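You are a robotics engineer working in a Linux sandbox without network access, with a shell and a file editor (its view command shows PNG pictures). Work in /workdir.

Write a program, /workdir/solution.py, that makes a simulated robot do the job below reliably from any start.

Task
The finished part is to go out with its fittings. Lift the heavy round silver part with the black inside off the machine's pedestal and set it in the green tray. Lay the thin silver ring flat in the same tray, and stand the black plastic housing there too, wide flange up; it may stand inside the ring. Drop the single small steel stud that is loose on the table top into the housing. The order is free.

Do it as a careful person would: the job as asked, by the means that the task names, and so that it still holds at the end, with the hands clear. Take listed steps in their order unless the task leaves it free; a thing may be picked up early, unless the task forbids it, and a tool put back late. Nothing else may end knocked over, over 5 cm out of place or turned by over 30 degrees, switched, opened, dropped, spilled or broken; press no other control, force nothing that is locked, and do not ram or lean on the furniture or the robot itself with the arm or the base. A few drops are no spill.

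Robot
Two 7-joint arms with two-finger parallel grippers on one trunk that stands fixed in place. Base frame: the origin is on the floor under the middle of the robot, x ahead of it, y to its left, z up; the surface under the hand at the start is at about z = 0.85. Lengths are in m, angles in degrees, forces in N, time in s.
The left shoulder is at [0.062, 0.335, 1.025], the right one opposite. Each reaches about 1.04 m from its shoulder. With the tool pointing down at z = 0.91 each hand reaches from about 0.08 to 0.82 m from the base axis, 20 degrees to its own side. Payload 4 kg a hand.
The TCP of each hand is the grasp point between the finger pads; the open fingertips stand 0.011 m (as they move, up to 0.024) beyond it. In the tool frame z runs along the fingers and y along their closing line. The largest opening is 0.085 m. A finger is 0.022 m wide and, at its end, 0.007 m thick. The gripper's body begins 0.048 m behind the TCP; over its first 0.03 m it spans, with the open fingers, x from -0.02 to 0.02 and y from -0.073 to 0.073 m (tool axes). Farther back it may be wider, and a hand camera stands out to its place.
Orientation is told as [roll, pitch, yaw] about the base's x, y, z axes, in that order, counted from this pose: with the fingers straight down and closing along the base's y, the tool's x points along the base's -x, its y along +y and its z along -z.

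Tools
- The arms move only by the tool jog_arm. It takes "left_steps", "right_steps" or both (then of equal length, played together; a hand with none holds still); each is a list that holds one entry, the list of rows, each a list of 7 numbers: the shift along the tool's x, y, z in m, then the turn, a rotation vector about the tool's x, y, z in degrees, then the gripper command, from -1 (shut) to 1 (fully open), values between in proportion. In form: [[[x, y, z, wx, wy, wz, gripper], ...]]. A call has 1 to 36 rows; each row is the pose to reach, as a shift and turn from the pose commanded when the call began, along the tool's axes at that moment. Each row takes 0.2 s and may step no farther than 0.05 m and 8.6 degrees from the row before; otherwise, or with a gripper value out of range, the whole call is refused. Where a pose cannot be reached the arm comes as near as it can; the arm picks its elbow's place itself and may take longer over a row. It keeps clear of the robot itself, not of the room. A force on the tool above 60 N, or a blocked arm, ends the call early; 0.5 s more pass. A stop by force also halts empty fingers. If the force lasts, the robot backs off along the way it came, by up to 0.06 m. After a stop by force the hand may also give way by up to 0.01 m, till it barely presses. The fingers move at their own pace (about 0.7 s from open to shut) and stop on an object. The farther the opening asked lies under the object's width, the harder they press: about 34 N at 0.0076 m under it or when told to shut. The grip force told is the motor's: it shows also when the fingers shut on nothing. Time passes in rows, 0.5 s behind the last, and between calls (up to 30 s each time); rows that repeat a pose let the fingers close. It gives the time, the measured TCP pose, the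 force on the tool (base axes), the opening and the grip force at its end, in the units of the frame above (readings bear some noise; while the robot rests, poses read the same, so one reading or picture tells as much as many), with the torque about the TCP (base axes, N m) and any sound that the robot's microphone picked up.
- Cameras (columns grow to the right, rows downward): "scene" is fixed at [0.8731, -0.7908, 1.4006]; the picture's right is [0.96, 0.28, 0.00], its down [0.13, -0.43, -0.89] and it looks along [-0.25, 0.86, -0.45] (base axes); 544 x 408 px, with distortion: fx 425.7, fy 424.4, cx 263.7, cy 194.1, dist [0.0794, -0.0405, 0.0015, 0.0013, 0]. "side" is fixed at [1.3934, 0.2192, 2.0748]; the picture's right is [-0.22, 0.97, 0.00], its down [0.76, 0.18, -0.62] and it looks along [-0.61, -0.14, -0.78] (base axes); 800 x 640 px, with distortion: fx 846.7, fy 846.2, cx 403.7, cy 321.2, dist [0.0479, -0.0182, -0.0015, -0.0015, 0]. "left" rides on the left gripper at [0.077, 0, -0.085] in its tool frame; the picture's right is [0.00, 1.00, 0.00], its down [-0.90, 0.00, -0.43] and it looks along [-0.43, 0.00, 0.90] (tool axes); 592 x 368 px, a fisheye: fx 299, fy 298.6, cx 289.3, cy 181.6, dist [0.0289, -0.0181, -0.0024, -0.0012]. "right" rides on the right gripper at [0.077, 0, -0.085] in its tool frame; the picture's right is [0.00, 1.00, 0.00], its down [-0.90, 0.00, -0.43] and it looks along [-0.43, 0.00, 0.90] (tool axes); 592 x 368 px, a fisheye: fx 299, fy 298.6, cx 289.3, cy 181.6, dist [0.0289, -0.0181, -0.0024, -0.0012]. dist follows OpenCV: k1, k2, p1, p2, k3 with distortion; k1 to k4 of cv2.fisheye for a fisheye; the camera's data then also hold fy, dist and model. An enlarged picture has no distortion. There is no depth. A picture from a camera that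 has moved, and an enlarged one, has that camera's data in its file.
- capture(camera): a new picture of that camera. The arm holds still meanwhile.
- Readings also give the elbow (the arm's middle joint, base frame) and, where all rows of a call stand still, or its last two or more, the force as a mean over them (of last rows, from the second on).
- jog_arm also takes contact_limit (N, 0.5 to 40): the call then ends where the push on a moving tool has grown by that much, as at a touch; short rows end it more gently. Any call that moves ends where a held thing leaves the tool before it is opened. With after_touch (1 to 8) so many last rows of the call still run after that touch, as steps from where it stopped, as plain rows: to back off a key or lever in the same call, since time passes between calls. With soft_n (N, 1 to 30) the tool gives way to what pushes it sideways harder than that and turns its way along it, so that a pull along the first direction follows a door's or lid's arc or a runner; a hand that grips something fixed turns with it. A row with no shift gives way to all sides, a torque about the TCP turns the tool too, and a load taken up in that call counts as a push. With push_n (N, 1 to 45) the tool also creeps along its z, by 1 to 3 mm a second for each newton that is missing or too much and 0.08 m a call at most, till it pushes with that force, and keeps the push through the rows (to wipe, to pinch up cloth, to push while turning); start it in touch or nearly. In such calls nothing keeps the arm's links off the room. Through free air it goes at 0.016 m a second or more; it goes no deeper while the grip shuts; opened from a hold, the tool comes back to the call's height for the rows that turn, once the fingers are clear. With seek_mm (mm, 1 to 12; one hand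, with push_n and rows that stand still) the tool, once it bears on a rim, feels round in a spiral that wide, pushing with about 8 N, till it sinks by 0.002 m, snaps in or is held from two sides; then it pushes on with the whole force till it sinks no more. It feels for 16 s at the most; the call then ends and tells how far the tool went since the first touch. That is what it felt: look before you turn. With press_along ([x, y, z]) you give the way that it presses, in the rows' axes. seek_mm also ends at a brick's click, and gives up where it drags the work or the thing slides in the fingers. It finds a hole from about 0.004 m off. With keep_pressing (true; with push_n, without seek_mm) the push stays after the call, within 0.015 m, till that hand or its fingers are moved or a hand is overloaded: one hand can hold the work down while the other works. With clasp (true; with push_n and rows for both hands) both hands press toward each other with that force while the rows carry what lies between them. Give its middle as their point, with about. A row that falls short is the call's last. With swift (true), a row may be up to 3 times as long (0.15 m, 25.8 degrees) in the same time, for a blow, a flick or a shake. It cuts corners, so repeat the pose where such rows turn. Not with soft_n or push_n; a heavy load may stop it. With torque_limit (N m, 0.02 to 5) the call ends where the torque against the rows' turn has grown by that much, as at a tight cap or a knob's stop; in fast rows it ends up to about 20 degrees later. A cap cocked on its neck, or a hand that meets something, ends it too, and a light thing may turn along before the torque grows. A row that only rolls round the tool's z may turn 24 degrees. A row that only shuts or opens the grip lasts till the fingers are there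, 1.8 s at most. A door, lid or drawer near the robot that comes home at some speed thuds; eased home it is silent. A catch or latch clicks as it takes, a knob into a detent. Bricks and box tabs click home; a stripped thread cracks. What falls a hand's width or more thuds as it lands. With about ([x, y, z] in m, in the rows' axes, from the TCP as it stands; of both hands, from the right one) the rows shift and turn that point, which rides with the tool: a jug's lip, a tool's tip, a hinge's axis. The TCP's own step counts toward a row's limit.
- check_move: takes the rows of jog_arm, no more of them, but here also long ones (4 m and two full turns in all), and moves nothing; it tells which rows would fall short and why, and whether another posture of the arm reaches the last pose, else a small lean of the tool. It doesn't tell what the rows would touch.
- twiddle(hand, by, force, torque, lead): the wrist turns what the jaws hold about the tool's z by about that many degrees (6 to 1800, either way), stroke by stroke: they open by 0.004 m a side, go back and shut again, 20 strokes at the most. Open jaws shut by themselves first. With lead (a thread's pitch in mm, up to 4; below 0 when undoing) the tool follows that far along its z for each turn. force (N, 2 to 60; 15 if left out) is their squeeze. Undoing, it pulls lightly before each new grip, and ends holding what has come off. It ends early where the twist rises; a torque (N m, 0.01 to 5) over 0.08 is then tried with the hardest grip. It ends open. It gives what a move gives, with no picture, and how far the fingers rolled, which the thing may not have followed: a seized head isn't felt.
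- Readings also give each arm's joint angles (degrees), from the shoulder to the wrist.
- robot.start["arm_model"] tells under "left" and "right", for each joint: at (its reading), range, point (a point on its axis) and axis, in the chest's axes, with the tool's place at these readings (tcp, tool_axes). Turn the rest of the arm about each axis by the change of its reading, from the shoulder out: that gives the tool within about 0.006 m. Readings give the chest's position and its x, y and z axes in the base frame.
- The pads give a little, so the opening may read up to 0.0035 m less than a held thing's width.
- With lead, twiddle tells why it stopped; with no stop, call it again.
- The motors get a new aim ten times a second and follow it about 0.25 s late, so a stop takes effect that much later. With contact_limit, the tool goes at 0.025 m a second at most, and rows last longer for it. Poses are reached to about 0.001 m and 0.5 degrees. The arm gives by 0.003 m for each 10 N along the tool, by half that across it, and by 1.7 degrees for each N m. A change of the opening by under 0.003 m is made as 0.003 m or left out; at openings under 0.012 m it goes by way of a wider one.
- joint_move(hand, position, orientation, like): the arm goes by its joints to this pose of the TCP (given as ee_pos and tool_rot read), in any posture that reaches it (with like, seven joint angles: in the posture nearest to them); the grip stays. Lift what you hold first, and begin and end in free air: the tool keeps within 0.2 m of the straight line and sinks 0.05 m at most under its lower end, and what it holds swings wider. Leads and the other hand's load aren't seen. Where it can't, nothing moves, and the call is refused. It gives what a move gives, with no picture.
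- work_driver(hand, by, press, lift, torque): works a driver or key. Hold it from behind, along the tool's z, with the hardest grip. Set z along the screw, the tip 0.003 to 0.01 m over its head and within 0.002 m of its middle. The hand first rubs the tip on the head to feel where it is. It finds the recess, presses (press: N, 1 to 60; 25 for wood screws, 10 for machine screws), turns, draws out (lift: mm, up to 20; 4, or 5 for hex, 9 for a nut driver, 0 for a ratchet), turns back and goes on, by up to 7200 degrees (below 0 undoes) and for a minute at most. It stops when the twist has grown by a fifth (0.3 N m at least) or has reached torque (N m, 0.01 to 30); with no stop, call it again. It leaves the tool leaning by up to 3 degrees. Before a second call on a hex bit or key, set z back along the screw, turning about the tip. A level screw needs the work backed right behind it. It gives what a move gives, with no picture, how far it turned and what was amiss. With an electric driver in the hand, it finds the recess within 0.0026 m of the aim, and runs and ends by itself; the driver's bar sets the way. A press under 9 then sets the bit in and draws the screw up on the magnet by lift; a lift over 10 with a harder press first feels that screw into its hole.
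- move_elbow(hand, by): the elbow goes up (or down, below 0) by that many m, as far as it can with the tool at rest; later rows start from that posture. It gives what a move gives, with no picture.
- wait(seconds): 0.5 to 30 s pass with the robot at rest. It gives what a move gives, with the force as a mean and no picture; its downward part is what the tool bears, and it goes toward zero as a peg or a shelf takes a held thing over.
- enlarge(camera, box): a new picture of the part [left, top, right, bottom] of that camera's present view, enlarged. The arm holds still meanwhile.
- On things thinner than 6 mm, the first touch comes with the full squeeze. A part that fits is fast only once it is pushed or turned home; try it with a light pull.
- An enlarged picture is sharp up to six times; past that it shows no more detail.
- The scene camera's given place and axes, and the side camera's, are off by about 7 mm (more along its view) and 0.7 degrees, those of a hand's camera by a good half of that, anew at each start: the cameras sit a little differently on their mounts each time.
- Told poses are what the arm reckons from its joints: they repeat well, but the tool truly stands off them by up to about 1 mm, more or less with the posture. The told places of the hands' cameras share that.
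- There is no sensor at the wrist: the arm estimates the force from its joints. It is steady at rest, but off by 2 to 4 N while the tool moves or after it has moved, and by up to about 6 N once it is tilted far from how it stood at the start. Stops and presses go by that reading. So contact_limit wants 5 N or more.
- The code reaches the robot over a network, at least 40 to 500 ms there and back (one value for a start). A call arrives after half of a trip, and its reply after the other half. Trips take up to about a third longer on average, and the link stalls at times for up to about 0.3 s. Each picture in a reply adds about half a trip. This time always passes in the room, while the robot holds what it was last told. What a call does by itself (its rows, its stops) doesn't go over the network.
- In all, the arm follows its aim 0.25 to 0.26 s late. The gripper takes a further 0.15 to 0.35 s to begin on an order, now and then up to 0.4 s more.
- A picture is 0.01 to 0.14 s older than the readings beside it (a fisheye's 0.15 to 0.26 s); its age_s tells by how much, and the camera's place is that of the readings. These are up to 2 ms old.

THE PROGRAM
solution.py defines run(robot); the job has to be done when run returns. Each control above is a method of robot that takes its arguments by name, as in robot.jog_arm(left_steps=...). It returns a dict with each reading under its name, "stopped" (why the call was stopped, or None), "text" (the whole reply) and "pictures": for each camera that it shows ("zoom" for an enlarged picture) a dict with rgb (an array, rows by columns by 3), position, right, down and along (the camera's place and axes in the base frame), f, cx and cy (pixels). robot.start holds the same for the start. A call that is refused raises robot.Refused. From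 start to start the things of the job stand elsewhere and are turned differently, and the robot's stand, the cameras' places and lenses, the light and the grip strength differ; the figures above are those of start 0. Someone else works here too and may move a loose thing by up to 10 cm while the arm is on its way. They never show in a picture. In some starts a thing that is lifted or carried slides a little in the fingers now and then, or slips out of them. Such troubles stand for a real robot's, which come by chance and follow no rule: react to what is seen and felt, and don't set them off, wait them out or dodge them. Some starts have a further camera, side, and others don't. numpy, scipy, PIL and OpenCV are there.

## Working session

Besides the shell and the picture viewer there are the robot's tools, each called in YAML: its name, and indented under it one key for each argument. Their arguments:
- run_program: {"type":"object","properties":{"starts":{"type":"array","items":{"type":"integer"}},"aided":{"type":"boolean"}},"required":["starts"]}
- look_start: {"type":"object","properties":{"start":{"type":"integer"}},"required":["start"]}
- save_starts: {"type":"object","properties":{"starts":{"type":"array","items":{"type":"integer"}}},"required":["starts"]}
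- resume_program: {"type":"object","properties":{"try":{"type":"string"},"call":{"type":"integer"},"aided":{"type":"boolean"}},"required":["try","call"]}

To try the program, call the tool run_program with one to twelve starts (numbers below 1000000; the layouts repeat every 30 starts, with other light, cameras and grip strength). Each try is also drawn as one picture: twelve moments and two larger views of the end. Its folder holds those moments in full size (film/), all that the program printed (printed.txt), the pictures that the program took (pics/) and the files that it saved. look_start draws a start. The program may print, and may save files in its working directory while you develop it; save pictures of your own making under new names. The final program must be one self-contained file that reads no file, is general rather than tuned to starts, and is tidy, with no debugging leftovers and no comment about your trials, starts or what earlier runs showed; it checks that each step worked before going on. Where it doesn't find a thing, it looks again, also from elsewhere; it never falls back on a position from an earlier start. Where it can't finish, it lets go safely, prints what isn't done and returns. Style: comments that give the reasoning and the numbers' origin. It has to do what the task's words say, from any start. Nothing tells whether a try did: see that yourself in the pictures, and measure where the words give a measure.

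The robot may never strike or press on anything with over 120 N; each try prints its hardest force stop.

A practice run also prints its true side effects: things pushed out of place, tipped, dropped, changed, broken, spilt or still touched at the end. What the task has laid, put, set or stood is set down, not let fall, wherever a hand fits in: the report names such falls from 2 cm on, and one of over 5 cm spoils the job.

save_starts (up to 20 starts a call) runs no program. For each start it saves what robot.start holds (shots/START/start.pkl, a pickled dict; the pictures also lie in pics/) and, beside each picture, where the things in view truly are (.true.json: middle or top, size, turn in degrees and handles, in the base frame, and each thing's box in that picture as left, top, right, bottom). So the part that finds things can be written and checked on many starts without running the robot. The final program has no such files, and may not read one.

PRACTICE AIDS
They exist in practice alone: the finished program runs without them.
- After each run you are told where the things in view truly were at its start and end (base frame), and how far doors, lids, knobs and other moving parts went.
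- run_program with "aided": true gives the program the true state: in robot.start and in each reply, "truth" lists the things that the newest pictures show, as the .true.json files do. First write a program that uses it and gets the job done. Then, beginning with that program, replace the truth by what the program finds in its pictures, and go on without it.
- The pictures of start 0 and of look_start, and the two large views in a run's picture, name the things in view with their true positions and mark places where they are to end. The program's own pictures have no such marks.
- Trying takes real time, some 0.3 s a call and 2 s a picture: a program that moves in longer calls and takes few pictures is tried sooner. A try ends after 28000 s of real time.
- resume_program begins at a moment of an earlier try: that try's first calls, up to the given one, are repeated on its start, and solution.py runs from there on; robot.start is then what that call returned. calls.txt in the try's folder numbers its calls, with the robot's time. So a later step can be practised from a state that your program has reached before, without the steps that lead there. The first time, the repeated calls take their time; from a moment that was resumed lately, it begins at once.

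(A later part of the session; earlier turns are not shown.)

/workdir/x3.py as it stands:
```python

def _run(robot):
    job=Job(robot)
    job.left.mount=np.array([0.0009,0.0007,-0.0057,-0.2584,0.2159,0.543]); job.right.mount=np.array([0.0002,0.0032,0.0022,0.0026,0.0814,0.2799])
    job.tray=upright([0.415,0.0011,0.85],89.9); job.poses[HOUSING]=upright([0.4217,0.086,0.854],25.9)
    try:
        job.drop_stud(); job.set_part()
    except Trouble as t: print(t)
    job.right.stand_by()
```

View /workdir/v/m.png

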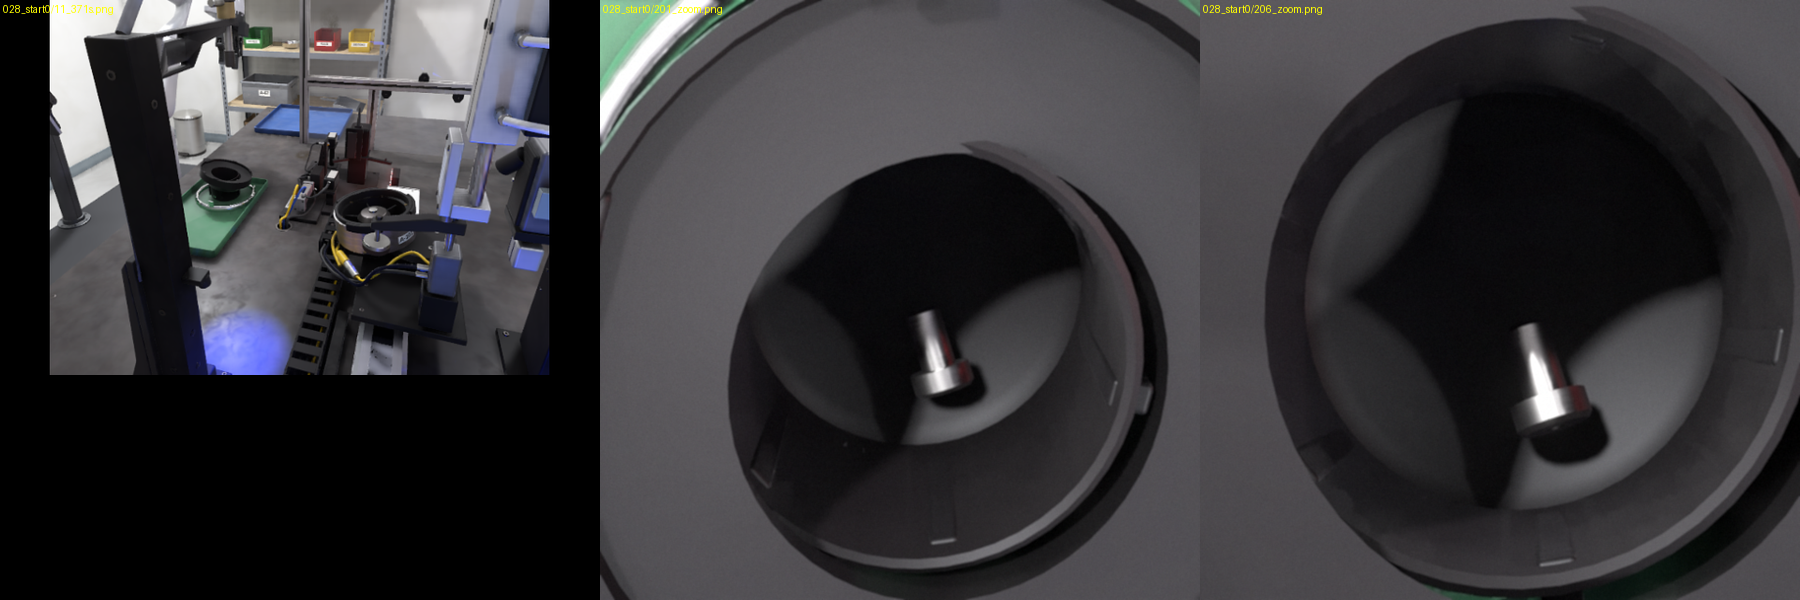

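```bash
cd /workdir && cat mk.sh && wc -l src/*.py debug.py x3.py && cat src/core.py src/vision.py
```

```text
#!/bin/bash
cat src/core.py src/vision.py src/arm.py src/job.py "$@" > solution.py; python3 -m py_compile solution.py
  143 src/arm.py
  145 src/core.py
  378 src/job.py
  176 src/vision.py
   36 debug.py
    9 x3.py
  887 total
from collections import namedtuple

import cv2
import numpy as np
from scipy.optimize import least_squares
from scipy.spatial.transform import Rotation

UP = np.array([0.0, 0.0, 1.0])
TABLE = 0.85


class Trouble(Exception):
    """A step that cannot be finished."""


# ---------------------------------------------------------------------------------------------------- geometry

def unit(azimuth):
    """Level unit vector(s) at an azimuth in degrees."""
    a = np.radians(azimuth)
    return np.stack([np.cos(a), np.sin(a), np.zeros_like(a)], -1)


def azimuth_of(v):
    return float(np.degrees(np.arctan2(v[1], v[0])))


def wrap(angle, period=360.0):
    return (angle + period / 2) % period - period / 2


def spin(degrees):
    """Rotation matrix of a rotation vector in degrees."""
    return Rotation.from_rotvec(np.radians(degrees)).as_matrix()


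def at(p, z):
    return np.array([p[0], p[1], z], float)


def apart(p, q):
    """Level distance."""
    return float(np.hypot(p[0] - q[0], p[1] - q[1]))


class Pose:
    """A frame; called, it gives base coordinates. A thing's origin is the middle of its foot, a hand's is its TCP."""

    def __init__(self, origin, axes):
        self.origin, self.axes = np.array(origin, float), axes
        self.tilt = float(np.degrees(np.arccos(np.clip(axes[2, 2], -1, 1))))
        self.yaw = azimuth_of(axes[:, 0])

    def __call__(self, local):
        return self.origin + np.asarray(local) @ self.axes.T

    def local(self, points):
        return (points - self.origin) @ self.axes

    def __matmul__(self, inner):
        return Pose(self(inner.origin), self.axes @ inner.axes)

    def inverse(self):
        return Pose(self.local(np.zeros(3)), self.axes.T)

    def nudged(self, change):
        return Pose(self.origin + change[:3], spin(change[3:]) @ self.axes)

    def moved_to(self, origin):
        return Pose(origin, self.axes)

    def raised(self, by):
        return Pose(self.origin + by * UP, self.axes)


def upright(origin, yaw=0.0):
    return Pose(origin, spin(yaw * UP))


# ---------------------------------------------------------------------------------------------------- pictures

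CAMERA_AT = np.array([0.077, 0.0, -0.085])  # hand camera in tool axes
CAMERA_SLANT = 25.5                         # degrees that it looks toward the fingers
CAMERA_AXES = spin([0, -CAMERA_SLANT, 0]) @ spin([0, 0, 90])
FULL_OPENING = 0.085


def fingertip(opening):
    """How far the fingertips stand beyond the TCP. They swing on 57 mm links: 11 mm when open, 24 mm when shut."""
    return np.sqrt(0.0569 ** 2 - (opening / 2 - 0.0054) ** 2) - 0.0321


class View:
    """A hand camera's picture. `mount` corrects the told camera pose: shift (m) and turn (degrees), camera axes."""

    def __init__(self, picture, mount, opening):
        self.picture, self.opening = picture, opening
        self.focal = np.array([picture["f"], picture.get("fy", picture["f"])], float)
        self.middle = np.array([picture["cx"], picture["cy"]], float)
        self.fisheye = picture["dist"] if picture.get("model") == "fisheye" else None
        self.rgb = cv2.GaussianBlur(np.asarray(picture["rgb"], np.float32), (0, 0), 0.8)
        red, green, blue = np.moveaxis(self.rgb, -1, 0)
        # Steps in the logarithm do not depend on the light. Red leaves out the tray's green and the blue lamp.
        self.images = {"light": np.log(0.7 * red + 0.3 * green + 8),
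                       "green": (green - (red + blue) / 2) / (np.median(green) + 8),
                       "yellow": (np.minimum(red, green) - blue) / (np.maximum(red, green) + 30)}
        self.set_mount(mount)

    def set_mount(self, mount):
        told = np.array([self.picture[axis] for axis in ("right", "down", "along")], float)
        self.mount = mount
        self.position = np.array(self.picture["position"], float) + mount[:3] @ told
        self.axes = spin(mount[3:]) @ told

    def local(self, points):
        return (points - self.position) @ self.axes.T

    def project(self, points):
        q = self.local(points)
        if self.fisheye is None:
            scale = 1 / np.maximum(q[..., 2], 1e-3)
        else:
            r = np.maximum(np.hypot(q[..., 0], q[..., 1]), 1e-9)
            angle = np.minimum(np.arctan2(r, q[..., 2]), 1.4)
            scale = angle * np.polyval([*self.fisheye[::-1], 1.0], angle ** 2) / r
        return self.middle + self.focal * q[..., :2] * scale[..., None]

    def behind_gripper(self, points):
        """Whether the line of sight meets a finger (22 mm wide, spreading out behind its tip) or the palm."""
        sight = self.local(points) @ CAMERA_AXES.T
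        hidden = np.zeros(sight.shape[:-1], bool)
        for side in (0.015, 0.0, -0.015):
            share = (side - CAMERA_AT[0]) / np.minimum(sight[..., 0], -1e-6)
            out = np.abs(share * sight[..., 1]) - self.opening / 2
            back = fingertip(self.opening) + 0.005 - CAMERA_AT[2] - share * sight[..., 2]
            hidden |= (share < 1) & (back > 0) & (out < 0.012 + 0.5 * back) & ((out > -0.005) | (back > 0.055))
        return hidden

    def sample(self, image, points):
        """Values of one of `images` at points (rows x columns x 3); NaN where they are not in sight."""
        values = cv2.remap(self.images[image], self.project(points).astype(np.float32), None, cv2.INTER_LINEAR,
                           borderValue=np.nan)
        return np.where(self.behind_gripper(points), np.float32("nan"), values)


# ---------------------------------------------------------------------------------------------------- outlines
# An outline is an array of rows: a point, the way to the lighter (greener) side of the edge, and the edge's tangent.

def circle(radius, count, lighter):
    """`lighter` is 1 for outside, -1 for inside."""
    around = np.arange(count) * 360 / count
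    return np.hstack([radius * unit(around), lighter * unit(around), unit(around + 90)])


def line(start, end, count):
    """The lighter side is on the left of the way from start to end."""
    along = np.subtract(end, start) / np.linalg.norm(np.subtract(end, start))
    return np.hstack([np.linspace(start, end, count), np.tile([*unit(azimuth_of(along) + 90), *along], (count, 1))])


def placed(outlines, pose):
    """Outlines that are given in the frame `pose`, joined into one."""
    return (np.vstack(outlines).reshape(-1, 3) @ pose.axes.T).reshape(-1, 9) + np.r_[pose.origin, np.zeros(6)]


def turned(yaw):
    return upright(np.zeros(3), yaw)


class Shape:
    """How a thing looks. `outline` is searched for on a grid of `cell` at each of `turns`; `details` tell the turn
    of a round thing. Both are given in the frame `face`, which stands at `middle` and slants down toward x.
    An edge counts as seen within `slack`."""

    def __init__(self, name, middle, outline, cell, details=(), slant=0.0, turns=(0,), slack=0.002, image="light"):
        self.name, self.cell, self.turns, self.slack, self.image = name, cell, turns, slack, image
        self.middle = np.array(middle, float)
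        self.face = Pose(middle, spin([0, slant, 0]))
        self.outline, self.whole = placed(outline, self.face), placed([*outline, *details], self.face)
        self.details = self.whole[len(self.outline):]
        self.radius = np.hypot(*self.whole[:, :2].T).max()


# The sizes were measured in calibrated pictures of the things.
TRAY_FLOOR, TRAY_RIM = 0.004, 0.024
TRAY_ROOM = np.array([0.172, 0.092])  # half the inner length and width
TRAY = Shape("green tray", TRAY_RIM * UP, cell=0.005, turns=range(0, 180, 4), slack=0.001, image="green",
             outline=[placed([line([along, out, 0], [-along, out, 0], count)], turned(yaw + half))
                      for yaw, along, out, count in ((0, 0.16, 0.1004, 40), (90, 0.08, 0.1804, 20)) for half in (0, 180)])

# The ring: the inner edge of its shiny bead, and the sides of its three upright tabs.
RING_TABS = np.array([28.0, 141.0, -128.5])
TAB = [line([0.080, -0.0065, 0.009], [0.0825, -0.0065, 0.014], 4), line([0.0825, 0.0065, 0.014], [0.080, 0.0065, 0.009], 4)]
RING = Shape("ring", 0.016 * UP, [circle(0.0745, 72, 1)], cell=0.002, details=[placed(TAB, turned(tab)) for tab in RING_TABS])

# The housing: the rim of its slanting flange, the bore 11 mm deeper, and the lug on the rim. The tube that it stands
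# on is 7 mm off the bore.
LUG_SIDE, TUBE = 136, np.array([-0.005, 0.005, 0])
LUG = [line([0.074, 0.0118, 0], [0.085, 0.0067, 0], 6), line([0.087, 0.004, 0], [0.087, -0.004, 0], 4),
       line([0.085, -0.0067, 0], [0.074, -0.0118, 0], 6)]
HOUSING = Shape("housing", [0.0027, 0, 0.082], [circle(0.071, 48, 1), placed([circle(0.0408, 48, 1)], upright(-0.0113 * UP))],
                cell=0.0025, details=[placed(LUG, turned(LUG_SIDE))], slant=14.5, turns=range(0, 360, 30))

# The part: the bright cap on its hub, the inside of its rim, and six brass inserts, one between each two spokes.
PART = Shape("round part", 0.0507 * UP, [circle(0.0075, 36, -1), placed([circle(0.065, 36, 1)], upright(0.0093 * UP))],
             cell=0.0015, slack=0.0015,
             details=[placed([circle(0.0027, 8, -1)], upright(0.0626 * unit(a) - 0.0027 * UP)) for a in range(0, 360, 60)])

# How far a fit may take a pose: shifts in m, turns in degrees.
SHIFTED = np.array([0.02, 0.02, 0, 0, 0, 0])
TURNED = np.array([0.02, 0.02, 0, 0, 0, 10])
TILTED = np.array([0.02, 0.02, 0.02, 10, 10, 0])
MOUNT = np.array([0.003, 0.003, 0.007, 0.4, 0.4, 0.4])  # the stated scatter of a hand camera on its mount

Edges = namedtuple("Edges", "in_sight step offset plane")
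EDGE_STEP = 0.05  # a 5 % step within 1.5 mm stands clear of the grain


def plan_grid(middle, radius, cell):
    steps = np.arange(-radius, radius + cell / 2, cell)
    return middle + np.stack([*np.meshgrid(steps, steps, indexing="ij"), np.zeros((len(steps),) * 2)], -1)


def peaks(score, count):
    """Indices of the highest local maxima."""
    tops = np.argwhere(score >= cv2.dilate(score, np.ones((9, 9), np.uint8)))
    return [tuple(top) for top in tops[np.argsort(-score[tuple(tops.T)])[:count]]]


def search(view, shape, middle, radius, count):
    """Likeliest upright poses about `middle`: those where the picture, redrawn from above at the height of each
    outline point, slopes the way that the outline says."""
    margin = int(shape.radius / shape.cell) + 2
    grid = plan_grid(middle, radius + margin * shape.cell, shape.cell)
    size = len(grid) - 2 * margin
    heights = np.round(shape.outline[:, 2] / 0.004) * 0.004
    slopes = {}
    for height in set(heights):
        slope = np.gradient(cv2.GaussianBlur(view.sample(shape.image, grid + height * UP), (5, 5), 1))
        slopes[height] = np.nan_to_num(slope / (np.hypot(*slope) + 0.04))  # a glare counts no more than a plain edge
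    scores = np.zeros((len(shape.turns), size, size), np.float32)
    for score, turn in zip(scores, shape.turns):
        for row, height in zip(placed([shape.outline], turned(turn)).astype(np.float32), heights):
            i, j = np.round(row[:2] / shape.cell).astype(int) + margin
            for slope, share in zip(slopes[height], row[3:5]):
                score += share * slope[i:i + size, j:j + size]
    return [upright(grid[i + margin, j + margin], shape.turns[scores[:, i, j].argmax()]) for i, j in peaks(scores.max(0), count)]


def trace(view, shape, outline, pose, reach):
    """The strongest edge within `reach` of each outline point; `plane` is the normal of the plane of sight through it."""
    points, normals, tangents = pose(outline[:, :3]), outline[:, 3:6] @ pose.axes.T, outline[:, 6:] @ pose.axes.T
    offsets = np.arange(-reach - 0.00075, reach + 0.0008, 0.00025)
    profile = view.sample(shape.image, points[:, None] + offsets[:, None] * normals[:, None])
    rise = profile[:, 6:] - profile[:, :-6]
    in_sight = np.isfinite(rise).all(1)
    if shape is TRAY:  # where its outer wall shows, the green ends at the wall's foot and not at the rim
        in_sight &= ((view.position - points) * normals).sum(1) > 0
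    rise = np.where(in_sight[:, None], rise, 0)
    weight = np.maximum(rise - 0.7 * rise.max(1, keepdims=True), 0) + 1e-9
    offset = weight @ offsets[3:-3] / weight.sum(1)
    plane = np.cross(points + offset[:, None] * normals - view.position, tangents) @ view.axes.T
    return Edges(in_sight, rise.max(1), offset, plane / np.linalg.norm(plane, axis=1, keepdims=True))


def fit(views, shape, outline, start, spread, reaches=(0.006, 0.003, 0.002), calibrate=False):
    """Move a pose, and with `calibrate` the views' mount, till the outline lies on the pictures' edges."""

    def misses(change, edges, scale):
        points = start.nudged(change[:6] * spread)(outline[:, :3])
        for view in views if calibrate else ():
            view.set_mount(change[6:] * MOUNT)
        return np.concatenate([change] + [(view.local(points) * e.plane).sum(1)[e.step > EDGE_STEP] / scale
                                          for view, e in zip(views, edges)])

    change = np.zeros(12 if calibrate else 6)
    for reach in reaches:
        edges = [trace(view, shape, outline, start.nudged(change[:6] * spread), reach) for view in views]
        change = least_squares(misses, change, loss="cauchy", args=(edges, max(reach / 5, shape.slack / 3)), max_nfev=15).x
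        misses(change, edges, 1.0)
    return start.nudged(change[:6] * spread)


def support(views, shape, pose):
    """The share of the outline in sight that lies on an edge, in the worst view. A third is taken to be in sight."""
    shares = []
    for view in views:
        e = trace(view, shape, shape.whole, pose, 0.003)
        shares.append(np.sum((e.step > EDGE_STEP) & (np.abs(e.offset) < shape.slack)) / max(e.in_sight.sum(), len(e.step) / 3))
    return min(shares)


def refine(views, shape, pose, spread):
    """Fit a round thing: first its outline, then the turn at which its details show best, then all together."""
    pose = fit(views, shape, shape.outline, pose, spread)
    turns = [shape.face @ turned(yaw) @ shape.face.inverse() for yaw in range(0, 360, 2)]
    tilts = np.array([(pose @ turn).tilt for turn in turns])
    if tilts.min() < 4:  # a face that slants as on a standing thing tells the turn better than a faint detail does
        turns = [turn for turn, tilt in zip(turns, tilts) if tilt < 5]
    copies = np.vstack([placed([shape.details], turn) for turn in turns])
    steps = sum(np.clip(trace(view, shape, copies, pose, 0.002).step, 0, 0.3) for view in views)
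    pose = pose @ turns[steps.reshape(len(turns), -1).sum(1).argmax()]
    return fit(views, shape, shape.whole, pose, np.maximum(spread, [0, 0, 0, 0, 0, 1]), (0.004, 0.002, 0.002))


def best_fit(views, shape, starts, spread):
    """The best supported of the fits from several starts, and its support."""
    poses = [refine(views, shape, pose, spread) for pose in starts]
    return max(((pose, support(views, shape, pose)) for pose in poses), key=lambda pair: pair[1])


def light_spots(view, grid):
    """By how much a stud-sized spot is lighter than everything 14 mm about it, on a 1 mm grid. Spots on something
    much darker than the table, as the machine's bolts are, do not count."""
    light = view.sample("light", grid)
    inner, outer = (cv2.GaussianBlur(light, (size, size), size / 4) for size in (11, 5))
    about = np.array([np.roll(outer, np.round(14 * way[:2]).astype(int), (0, 1)) for way in unit(np.arange(0, 360, 22.5))])
    lighter = inner - np.sort(about, 0)[-2]
    return np.nan_to_num(np.where(about.mean(0) > np.nanmedian(light) - 0.4, lighter, 0), nan=0.0)
```

```bash
cd /workdir && cat src/arm.py
```

```text
# ---------------------------------------------------------------------------------------------------- arms

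TOOL_DOWN = np.diag([-1.0, 1.0, -1.0])  # tool axes at the orientation [0, 0, 0]
WRIST_BACK = 0.3095                     # from the TCP to the wrist's middle
# The machine's nozzle hangs down to z = 1.295 from x = 0.61 on, so a wrist that is high stays nearer than this.
WRIST_AHEAD = 0.47
CLEAR_HEIGHT = 1.0                      # TCP height at which the fingers clear the housing, the tallest loose thing


def tool(roll, lean=0.0, toward=None):
    """Tool axes with the camera on the side `roll` and the fingers leaned from straight down toward `toward`."""
    toward = roll if toward is None else toward
    return spin(lean * unit(toward - 90)) @ spin((roll - 180) * UP) @ TOOL_DOWN


def wrist_of(hand):
    return hand([0, 0, -WRIST_BACK])


class Arm:
    """One arm, moved by poses in the base frame, with its hand camera."""

    def __init__(self, robot, side):
        self.robot, self.side = robot, side
        self.outward = 1 if side == "left" else -1
        # The last joint turns the camera from the robot's side (180) by way of the inner side to the far one.
        self.rolls = 180 + 90 * self.outward, 180 + 180 * self.outward
        self.mid_roll = 180 + 140 * self.outward
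        self.shoulder = np.array([0.062, 0.335 * self.outward, 1.025])
        self.mount = np.zeros(6)
        self.opening = FULL_OPENING
        self.read(robot.start)
        self.aim = self.hand

    def read(self, reply):
        turn = Rotation.from_euler("xyz", reply[self.side + "_tool_rot"], degrees=True)
        self.hand = Pose(reply[self.side + "_ee_pos"], turn.as_matrix() @ TOOL_DOWN)
        self.width = float(reply[self.side + "_grip_width"])
        self.joints = reply[self.side + "_joint angles"]

    def lean_and_roll(self, axes):
        """Split an orientation into the fingers' lean (a rotation vector) and the camera's side (an azimuth)."""
        pivot = np.cross(-UP, axes[:, 2])
        lean = pivot / max(np.linalg.norm(pivot), 1e-9) * np.degrees(np.arccos(np.clip(-axes[2, 2], -1, 1)))
        return lean, self.mid_roll + wrap(azimuth_of(spin(-lean) @ axes[:, 0]) - self.mid_roll)

    def move(self, *waypoints, step=0.04, turn=7.5, touch=None):
        """Go straight from pose to pose, by `step` and `turn` a row. False if stopped or out of reach."""
        poses = []
        for a, b in zip((self.aim, *waypoints), waypoints):
            (lean_a, roll_a), (lean_b, roll_b) = self.lean_and_roll(a.axes), self.lean_and_roll(b.axes)
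            angle = np.linalg.norm(lean_b - lean_a) + abs(roll_b - roll_a)
            count = int(np.ceil(max(np.linalg.norm(b.origin - a.origin) / step, angle / turn) - 1e-3))
            poses += [Pose(a.origin + s * (b.origin - a.origin),
                           spin(lean_a + s * (lean_b - lean_a)) @ tool(roll_a + s * (roll_b - roll_a)))
                      for s in np.linspace(0, 1, count + 1)[1:]]
        rows = min(36, int(170 / turn))  # a call stays under half a turn, beyond which a rotation vector flips
        return all(self.play(poses[i:i + rows], touch) for i in range(0, len(poses), rows))

    def play(self, poses, touch=None):
        grip = float(np.clip(2 * self.opening / FULL_OPENING - 1, -1, 1))
        rows = [[*self.aim.local(pose.origin).tolist(),
                 *Rotation.from_matrix(self.aim.axes.T @ pose.axes).as_rotvec(degrees=True).tolist(), grip] for pose in poses]
        limit = {} if touch is None else {"contact_limit": touch}
        reply = self.robot.jog_arm(**{self.side + "_steps": [rows]}, **limit)
        self.read(reply)
        # After a stop or a row out of reach the robot counts on from where the tool is, not from the row.
        if reply["stopped"] or "out of reach" in reply["text"]:
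            self.aim = self.hand
            return not reply["stopped"] and np.linalg.norm(self.hand.origin - poses[-1].origin) < 0.003
        self.aim = poses[-1]
        return True

    def travel(self, goal):
        """Take an empty hand to a pose: out from under the nozzle, up, across, down, and in again."""
        start, end = (hand.nudged([-max(wrist_of(hand)[0] - WRIST_AHEAD, 0), 0, 0, 0, 0, 0]) for hand in (self.aim, goal))
        up, over = (hand.moved_to(at(hand.origin, max(hand.origin[2], CLEAR_HEIGHT))) for hand in (start, end))
        if not self.move(start, up, over):
            self.move(self.aim.raised(0.03))
            self.straighten()
            self.move(over)
        self.straighten()
        return self.move(end, goal)

    def straighten(self):
        """With the elbow above the shoulder, joints 1 and 3 trade turns till one of them is at its end. So the arm is
        put back in its plain posture, where joint 1 points to the wrist and joints 3 and 5 are straight."""
        if abs(self.joints[2]) < 30 and abs(self.joints[4]) < 90:
            return
        heading = azimuth_of(wrist_of(self.aim) - self.shoulder)
        roll = self.lean_and_roll(self.aim.axes)[1]
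        like = [-self.outward * heading, 20, 0, self.joints[3], 0, 70, 180 - self.outward * (roll - 180 - heading)]
        turn = Rotation.from_matrix(self.aim.axes @ TOOL_DOWN).as_euler("xyz", degrees=True)
        try:
            reply = self.robot.joint_move(hand=self.side, position=self.aim.origin.tolist(), orientation=turn.tolist(), like=like)
        except self.robot.Refused:
            return
        self.read(reply)
        if reply["stopped"]:
            self.aim = self.hand

    def lower(self, goal, touch):
        """Feel down to a pose; gives how far above it the hand was stopped."""
        self.move(goal, step=0.004, touch=touch)
        return self.hand.origin[2] - goal.origin[2]

    def jaws(self, opening):
        self.opening = opening
        self.play([self.aim] * 3)

    def swing_elbow(self, by):
        self.read(self.robot.move_elbow(hand=self.side, by=by))

    def stand_by(self):
        """Wait high up on the arm's own side, with the tray in view."""
        self.opening = FULL_OPENING
        self.travel(Pose([0.33, 0.36 * self.outward, 1.17], tool(180, 20, toward=-90 * self.outward)))

    def look(self):
        """A picture once the arm is still: it is 0.2 s older than the pose that it is labelled with."""
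        self.read(self.robot.wait(seconds=0.5))
        return View(self.robot.capture(camera=self.side)["pictures"][self.side], self.mount, self.width)

    def look_at(self, point, roll, distance):
        """A picture with the fingers aimed at `point`; they lean as needed to keep the wrist in free room."""
        out = np.clip(point[1] * self.outward, -0.08, 0.42)
        way = at(point, 0) - [np.clip(point[0], 0.25, WRIST_AHEAD), out * self.outward, 0]
        lean = np.degrees(np.arcsin(min(np.linalg.norm(way) / (distance + WRIST_BACK), 0.5)))
        axes = tool(roll, lean, toward=azimuth_of(way))
        self.opening = FULL_OPENING
        self.travel(Pose(point - distance * axes[:, 2], axes))
        return self.look()

    def zoom(self, view, point, radius):
        """The ball about `point`, enlarged from the present view."""
        reach = view.focal[0] * radius / np.linalg.norm(point - view.position)
        size = np.array(view.rgb.shape[1::-1]) - 1
        middle = np.clip(view.project(point), 20, size - 20)
        box = np.r_[np.maximum(middle - reach, 0), np.minimum(middle + reach, size)]
        reply = self.robot.enlarge(camera=self.side, box=[int(b) for b in box])
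        return View(reply["pictures"]["zoom"], self.mount, self.width)
```

```bash
cd /workdir && cat src/job.py
```

```text
# ---------------------------------------------------------------------------------------------------- the job

ATTEMPTS = 5
FAR, NEAR = 0.27, 0.16  # from the TCP to what is looked at
# The tray is 0.344 long inside; ring (0.168) and part (0.15) share it with the housing standing in the ring.
RING_RADIUS, PART_RADIUS = 0.084, 0.075
RING_PLACE = np.array([0.082, 0, TRAY_FLOOR])
PEDESTAL = 0.962
HUB = 0.04 * UP         # where the fingers hold the part's hub


def best_sighting(view, shape, middle, radius, spread):
    """The thing's pose in one picture, or None."""
    pose, share = best_fit([view], shape, search(view, shape, middle, radius, 3), spread)
    note("sighting", shape.name, pose, share)
    return pose if share > 0.5 else None


def tray_in(view, middle):
    """The tray's pose in one picture, with its x toward the robot's left, or None."""
    tray = fit([view], TRAY, TRAY.whole, search(view, TRAY, at(middle, TABLE), 0.22, 1)[0], TURNED, (0.012, 0.006, 0.003))
    return upright(tray.origin, tray.yaw % 180) if support([view], TRAY, tray) > 0.3 else None


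def unmoved(view, shape, pose):
    seen = fit([view], shape, shape.whole, pose, SHIFTED)
    note("unmoved", shape.name, seen, round(support([view], shape, seen), 2), round(apart(seen.origin, pose.origin), 4))
    return apart(seen.origin, pose.origin) < 0.005 and support([view], shape, seen) > 0.4


class Job:
    def __init__(self, robot):
        self.right, self.left = Arm(robot, "right"), Arm(robot, "left")
        self.tray = None
        self.poses = {}

    def other(self, arm):
        return self.left if arm is self.right else self.right

    # ------------------------------------------------------------------------------------------------ the tray

    def calibrate(self, arm):
        """Find the tray and how the hand's camera sits, from three views at different turns and heights."""
        self.other(arm).stand_by()
        for spot in ([0.36, 0], [0.36, 0.12 * arm.outward], [0.44, -0.08 * arm.outward]):
            views = [arm.look_at(at(spot, TABLE + TRAY_RIM), 180, FAR)]
            tray = tray_in(views[0], spot)
            if tray is None:
                continue
            views.append(arm.look_at(tray([-0.11 * arm.outward, -0.04, TRAY_RIM]), 180, 0.13))
            views.append(arm.look_at(tray([0.13 * arm.outward, 0, TRAY_RIM]), arm.rolls[0], 0.09))
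            views.append(arm.look_at(tray([0, 0.03, TRAY_RIM]), arm.rolls[1], FAR))
            tray = fit(views, TRAY, TRAY.whole, tray, TURNED, (0.016, 0.008, 0.004, 0.002, 0.002), calibrate=True)
            note("calibrated", TRAY.name, tray, views[0].mount, support(views, TRAY, tray))
            if support(views, TRAY, tray) > 0.75:
                arm.mount, self.tray = views[0].mount, tray
                return
        raise Trouble("the green tray was not found")

    def watch_tray(self, arm):
        """Follow the tray if it has been moved. The view is from afar, so small differences are left alone."""
        view = arm.look()
        grid = plan_grid(self.tray(TRAY.middle), 0.3, 0.002)
        stray = np.sum((view.sample("green", grid) > 0.25) & (self.wall_distance(grid) > 0.03))
        inside = np.nanmedian(view.sample("green", grid)[self.wall_distance(grid) < 0])
        tray = fit([view], TRAY, TRAY.whole, search(view, TRAY, self.tray.origin, 0.15, 1)[0], TURNED, (0.012, 0.006, 0.003))
        note("watch", TRAY.name, tray, stray, inside, support([view], TRAY, tray))
        if stray > 100:
            self.tray = upright(tray.origin, tray.yaw % 180)

    def wall_distance(self, points):
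        """Level distance from the middle of the tray's 8 mm wall; below zero inside."""
        beyond = np.abs(self.tray.local(points)[..., :2]) - (TRAY_ROOM + 0.004)
        return np.linalg.norm(np.maximum(beyond, 0), axis=-1) + np.minimum(beyond.max(-1), 0)

    def floor_under(self, point):
        return TABLE + TRAY_FLOOR * (self.wall_distance(point) < 0)

    def squeeze(self, hand, opening):
        """By how much the fingertips come nearer than 4 mm to the tray's wall."""
        corners = [[x, side * (opening / 2 + y), fingertip(opening)] for x in (-0.011, 0.011) for y in (0, 0.008) for side in (-1, 1)]
        return max(0.008 - np.abs(self.wall_distance(hand(corners))).min(), 0)

    def in_tray(self, pose, radius):
        return pose.tilt < 0.1 and self.wall_distance(pose.origin) < -radius

    # ------------------------------------------------------------------------------------------------ finding

    def measure(self, arm, shape, pose):
        """A thing's pose from two enlarged views a quarter turn apart, or None. Nearly level counts as level."""
        middle = pose(shape.middle)
        views = [arm.zoom(arm.look_at(middle, roll, NEAR), middle, 0.11) for roll in arm.rolls]
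        starts = [pose] + [upright(at(middle, self.floor_under(middle)), yaw) for yaw in shape.turns[::3]]
        pose, share = best_fit(views, shape, [best_fit(views, shape, starts, TILTED)[0]], TILTED)
        floor = self.floor_under(pose.origin)
        note("measured", shape.name, pose, share)
        if share < 0.6:
            return None
        if shape is RING:
            inside = plan_grid(pose(RING.middle), 0.068, 0.001)
            yellow = np.min([view.sample("yellow", inside) for view in views], 0) > 0.25
            if np.any(yellow & (np.linalg.norm(inside - pose(RING.middle), axis=-1) < 0.068)):
                raise Trouble("the ring lies round hoses that go into the table, and cannot be taken without undoing them")
        if pose.tilt < 4.5 and pose.origin[2] < floor + 0.007:
            return fit(views, shape, shape.whole, upright(at(pose(shape.middle), floor), pose.yaw), SHIFTED)
        return pose

    def find(self, arm, shape, spots):
        """Look where the thing was last, then about the spots, each from two sides."""
        last = [self.poses[shape].origin] if shape in self.poses else []
        for spot in last + spots:
            for roll in arm.rolls[::-1]:
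                view = arm.look_at(at(spot, TABLE) + shape.middle, roll, FAR)
                pose = best_sighting(view, shape, at(spot, TABLE), 0.22, TILTED)
                pose = pose and self.measure(arm, shape, pose)
                if pose:
                    self.poses[shape] = pose
                    return pose
        raise Trouble(f"the {shape.name} was not found")

    # ------------------------------------------------------------------------------------------------ handling

    def grasp(self, arm, hand, opening, hover, widths, still_there):
        """Come down to the pose `hand` and shut. False, with the fingers open and clear, if the thing is not held."""
        arm.opening = opening
        if not (arm.travel(hand.raised(hover)) and still_there(arm.look())):
            return False
        if arm.lower(hand, touch=7) < 0.005:
            arm.jaws(0)
            if widths[0] < arm.width < widths[1]:
                return True
            arm.jaws(opening)
        arm.move(hand.raised(hover), step=0.01)
        return False

    def carry(self, arm, *hands):
        """Move gently with a thing in the fingers. False if it is gone."""
        held = arm.width
        return arm.move(*hands, step=0.015, turn=4) and arm.width > held / 2

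    def let_go(self, arm, opening, rise):
        arm.jaws(opening)
        arm.move(arm.aim.raised(rise), step=0.01)

    # ------------------------------------------------------------------------------------------------ ring

    def ring_grip(self, side):
        """Across the wall, right down to its foot and leaning out like the domed wall: so the ring hangs level."""
        axes = tool(side - 90, 11, toward=side)
        return Pose(0.079 * unit(side) + 0.003 * UP - fingertip(0.025) * axes[:, 2], axes)

    def lay_ring(self):
        arm = self.right
        self.left.stand_by()
        for _ in range(ATTEMPTS):
            ring = self.find(arm, RING, [[0.58, -0.18], [0.42, -0.33], self.tray.origin])
            self.watch_tray(self.left)
            if self.in_tray(ring, RING_RADIUS - 0.002) and self.tray.local(ring.origin)[0] > RING_PLACE[0] - 0.007:
                return

            # The side toward the robot keeps the hand off the machine; tabs and the tray's wall are in the way.
            def cost(way):
                on_tab = np.abs(wrap(way - ring.yaw - RING_TABS)).min() < 20
                return abs(way - 195) + 1000 * on_tab + 2e4 * self.squeeze(ring @ self.ring_grip(way - ring.yaw), 0.025)

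            side = min(range(100, 276, 3), key=cost) - ring.yaw
            grip = self.ring_grip(side)
            if not self.grasp(arm, ring @ grip, 0.025, 0.036, (0.004, 0.013), lambda view: unmoved(view, RING, ring)):
                continue

            # In the tray the outer finger has room only toward the middle.
            def goal():
                return upright(self.tray(RING_PLACE), min(self.tray.yaw + 160, 270) - side)

            height = TABLE + TRAY_RIM + 0.012
            lifted = upright(at(ring.origin, height), ring.yaw)
            beside = goal().moved_to([goal().origin[0], min(ring.origin[1], goal().origin[1]), height])
            held = self.carry(arm, lifted @ grip) and self.carry(arm, beside @ grip, goal().raised(0.032) @ grip)
            if held:
                self.watch_tray(self.left)
                held = self.carry(arm, goal().raised(0.032) @ grip)
            if held:
                arm.lower(goal() @ grip, touch=8)
            self.poses[RING] = arm.hand @ grip.inverse()
            self.let_go(arm, 0.025, 0.036)
        raise Trouble("the ring does not lie in the tray")

    # ------------------------------------------------------------------------------------------------ housing

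    def stand_housing(self):
        arm = self.left
        self.right.stand_by()
        for _ in range(ATTEMPTS):
            housing = self.find(arm, HOUSING, [[0.40, 0.32], self.tray.origin, [0.35, 0.48]])
            self.watch_tray(self.right)
            if self.in_tray(housing, 0.04) and self.tray.local(housing.origin)[0] > RING_PLACE[0] - 0.008:
                return
            # One finger in the bore, one outside the rim, where the flange runs level across them.
            roll = 180 + housing.yaw % 180
            grip = Pose([0, -0.053, 0.065], tool(roll - housing.yaw))
            if not self.grasp(arm, housing @ grip, 0.06, 0.075, (0.025, 0.05), lambda view: unmoved(view, HOUSING, housing)):
                continue
            # Its lug would stand in the part's way, so it is turned off the tray's middle.
            turn = min((t for t in np.arange(180, 360, 5) - roll if abs(wrap(housing.yaw + LUG_SIDE + t - self.tray.yaw)) < 115), key=abs)

            def goal():
                return upright(self.tray(RING_PLACE + [0.005, 0, 0]), housing.yaw + turn)

            lifted = upright(at(housing.origin, TABLE + 0.046), housing.yaw)
            held = self.carry(arm, lifted @ grip) and self.carry(arm, goal().raised(0.042) @ grip)
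            if held:
                self.watch_tray(self.right)
                held = self.carry(arm, goal().raised(0.042) @ grip)
            if held:
                arm.lower(goal() @ grip, touch=8)
            self.poses[HOUSING] = arm.hand @ grip.inverse()
            self.let_go(arm, 0.06, 0.075)
        raise Trouble("the housing does not stand in the tray")

    # ------------------------------------------------------------------------------------------------ stud

    def find_stud(self, spots):
        """The stud's head: a light spot that two close views agree on, and that stands off the surface."""
        arm = self.right
        for spot in spots:
            for roll in arm.rolls:
                grid = plan_grid(at(spot, TABLE + 0.012), 0.25, 0.001)
                score = light_spots(arm.look_at(at(spot, TABLE), roll, FAR), grid)
                score[np.abs(self.wall_distance(grid)) < 0.008] = 0
                score[np.linalg.norm(self.tray.local(grid)[..., :2] - RING_PLACE[:2], axis=-1) < 0.11] = 0
                for peak in peaks(score, 2):
                    note("spot", STUD_NAME, upright(grid[peak]), score[peak])
                    head = self.measure_stud(grid[peak]) if score[peak] > 0.15 else None
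                    if head is not None:
                        return head
        raise Trouble("the stud was not found")

    def measure_stud(self, guess):
        arm, floor = self.right, self.floor_under(guess)
        views = [arm.zoom(arm.look_at(guess, roll, 0.13), guess, 0.05) for roll in arm.rolls]
        found = []
        for height in np.arange(-0.004, 0.03, 0.002):
            grid = plan_grid(at(guess, floor + height), 0.04, 0.001)
            score = np.sqrt(np.prod([np.maximum(light_spots(view, grid), 0) for view in views], 0))
            found += [(score[peak], grid[peak]) for peak in peaks(score, 1)]
        score, head = max(found, key=lambda f: f[0])
        note("stud", STUD_NAME, upright(head), score)
        return head if score > 0.15 and 0.003 < head[2] - floor < 0.025 else None

    def drop_stud(self):
        arm = self.right
        self.left.stand_by()
        spots = [[0.42, -0.28], [0.42, -0.48], [0.52, -0.12], self.tray([-0.09, 0, 0])]
        for _ in range(ATTEMPTS):
            head = self.find_stud(spots)
            hands = [Pose(at(head, self.floor_under(head) + 0.0265), tool(roll)) for roll in (90, 0, 45, 135)]
            hand = min(hands, key=lambda hand: self.squeeze(hand, 0.05))

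            def still_there(view):
                return light_spots(view, plan_grid(head, 0.025, 0.001))[21:30, 21:30].max() > 0.1

            if not self.grasp(arm, hand, 0.05, 0.036, (0.004, 0.024), still_there):
                continue
            # It is carried low as far as it can be, so that it would not bounce away if it slipped.
            housing = self.poses[HOUSING]
            beside = hand.moved_to(at(housing.origin - 0.17 * self.tray.axes[:, 0], TABLE + 0.06))
            above = hand.moved_to(at(housing(TUBE / 2), CLEAR_HEIGHT))
            if self.carry(arm, hand.moved_to(at(head, TABLE + 0.06)), beside, beside.moved_to(at(beside.origin, CLEAR_HEIGHT)), above):
                unmoved(arm.look(), HOUSING, housing)
                inside = above.moved_to(at(above.origin, housing.origin[2] + 0.067))
                dropped = arm.lower(inside, touch=7) < 0.015 and arm.width > 0.004
                if dropped:
                    arm.jaws(0.028)
                arm.move(above, step=0.01)
                if dropped:
                    arm.zoom(arm.look_at(housing(TUBE), 90, 0.2), housing(TUBE + 0.03 * UP), 0.06)
                    axes = tool(90, 25.5)
                    arm.travel(Pose(housing(TUBE) + 0.26 * UP - axes @ CAMERA_AT, axes))
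                    arm.zoom(arm.look(), housing(TUBE + 0.02 * UP), 0.05)
                    return
            spots = [arm.hand.origin] + spots
        raise Trouble("the stud is not in the housing")

    # ------------------------------------------------------------------------------------------------ part

    def look_at_pedestal(self, part):
        """The part's pose from close by."""
        arm = self.right
        arm.move(Pose(at(part.origin - [0.11, 0, 0], 1.08), tool(-5, 47)))
        view = arm.look()
        part = best_sighting(view, PART, part.origin, 0.06, SHIFTED)
        return part and refine([arm.zoom(view, part(PART.middle), 0.1)], PART, part, SHIFTED)

    def fetch_part(self):
        arm = self.right
        arm.opening = FULL_OPENING
        arm.travel(Pose([0.45, -0.12, 1.12], tool(0, 10)))
        arm.move(Pose([0.72, -0.12, 1.10], tool(0, 65)))
        part = best_sighting(arm.look(), PART, np.array([0.95, -0.13, PEDESTAL]), 0.15, SHIFTED)
        part = self.look_at_pedestal(part)
        note("pedestal", PART.name, part)
        pedestal = part.origin
        arm.jaws(0.069)
        arm.swing_elbow(-0.17)
        if part.origin[0] > 0.955:
            axes = tool(-12, 52)
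            hand = Pose(at(part.origin + 0.0645 * unit(-102) - 0.006 * unit(-12), 1.0), axes)
            arm.jaws(0.03)
            arm.move(hand.raised(0.045), step=0.02)
            arm.lower(hand, touch=8)
            arm.jaws(0)
            arm.move(arm.aim.nudged([-0.048, 0, 0, 0, 0, 0]), step=0.004, touch=30)
            self.let_go(arm, 0.03, 0.045)
            arm.opening = 0.069
            part = self.look_at_pedestal(part.nudged([-0.048, 0, 0, 0, 0, 0]))
            note("pedestal", PART.name, part)
        way = azimuth_of(part.origin - [0.0625, -0.335, 0]) - 18
        hand = Pose(at(part.origin - 0.0064 * unit(way), 1.0), tool(way, 47))
        arm.move(hand.raised(0.045), step=0.02)
        arm.lower(hand, touch=8)
        arm.jaws(0)
        grip = part.inverse() @ arm.hand
        start = arm.hand.origin[2]
        arm.move(arm.aim.raised(0.01), step=0.004)
        while arm.aim.origin[0] > 0.75:
            arm.move(arm.aim.moved_to(at(arm.aim.origin - [0.02, 0.002, 0], min(arm.hand.origin[2] + 0.012, start + 0.03))), step=0.006)
        high = Pose(at(pedestal - [0.30, 0.02, 0], start + 0.03), tool(30, 47))
        self.carry(arm, high)
        arm.swing_elbow(0.25)
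        grip = self.part_in_hand(grip)
        self.carry(arm, high.raised(TABLE + 0.046 - (high @ grip.inverse()).origin[2]))
        return grip

    def part_in_hand(self, grip):
        arm = self.right
        view = arm.look()
        expected = arm.hand @ grip.inverse()
        views = [arm.zoom(view, expected(PART.middle), 0.09)]
        part = refine(views, PART, refine(views, PART, expected, TILTED), TILTED)
        note("in hand", PART.name, part, support(views, PART, part))
        return part.inverse() @ arm.hand

    def set_part(self):
        arm = self.right
        grip = self.fetch_part()
        place = self.tray([-0.089, 0, TRAY_FLOOR])
        way = np.degrees(np.arccos((place[0] - 0.42) / 0.226))
        axes = tool(way, 47)

        def hand_for(spot):
            hub = (Pose([0, 0, 0], axes) @ grip.inverse())(HUB)
            return Pose(spot + HUB - hub, axes)

        self.carry(arm, hand_for(self.tray([-0.105, 0, 0.046])))
        self.watch_tray(self.left)
        grip = self.part_in_hand(grip)
        self.carry(arm, hand_for(place + 0.042 * UP))
        arm.lower(hand_for(place), touch=22)
        self.let_go(arm, 0.072, 0.06)
        self.poses[PART] = upright(place)
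        self.find(arm, PART, [])


def run(robot):
    job = Job(robot)
    try:
        job.calibrate(job.left)
        job.calibrate(job.right)
        try:
            job.lay_ring()
        except Trouble as trouble:
            print("Not done:", trouble)
        job.stand_housing()
        job.drop_stud()
        job.set_part()
    except Trouble as trouble:
        print("Not done:", trouble)
    job.right.stand_by()
```

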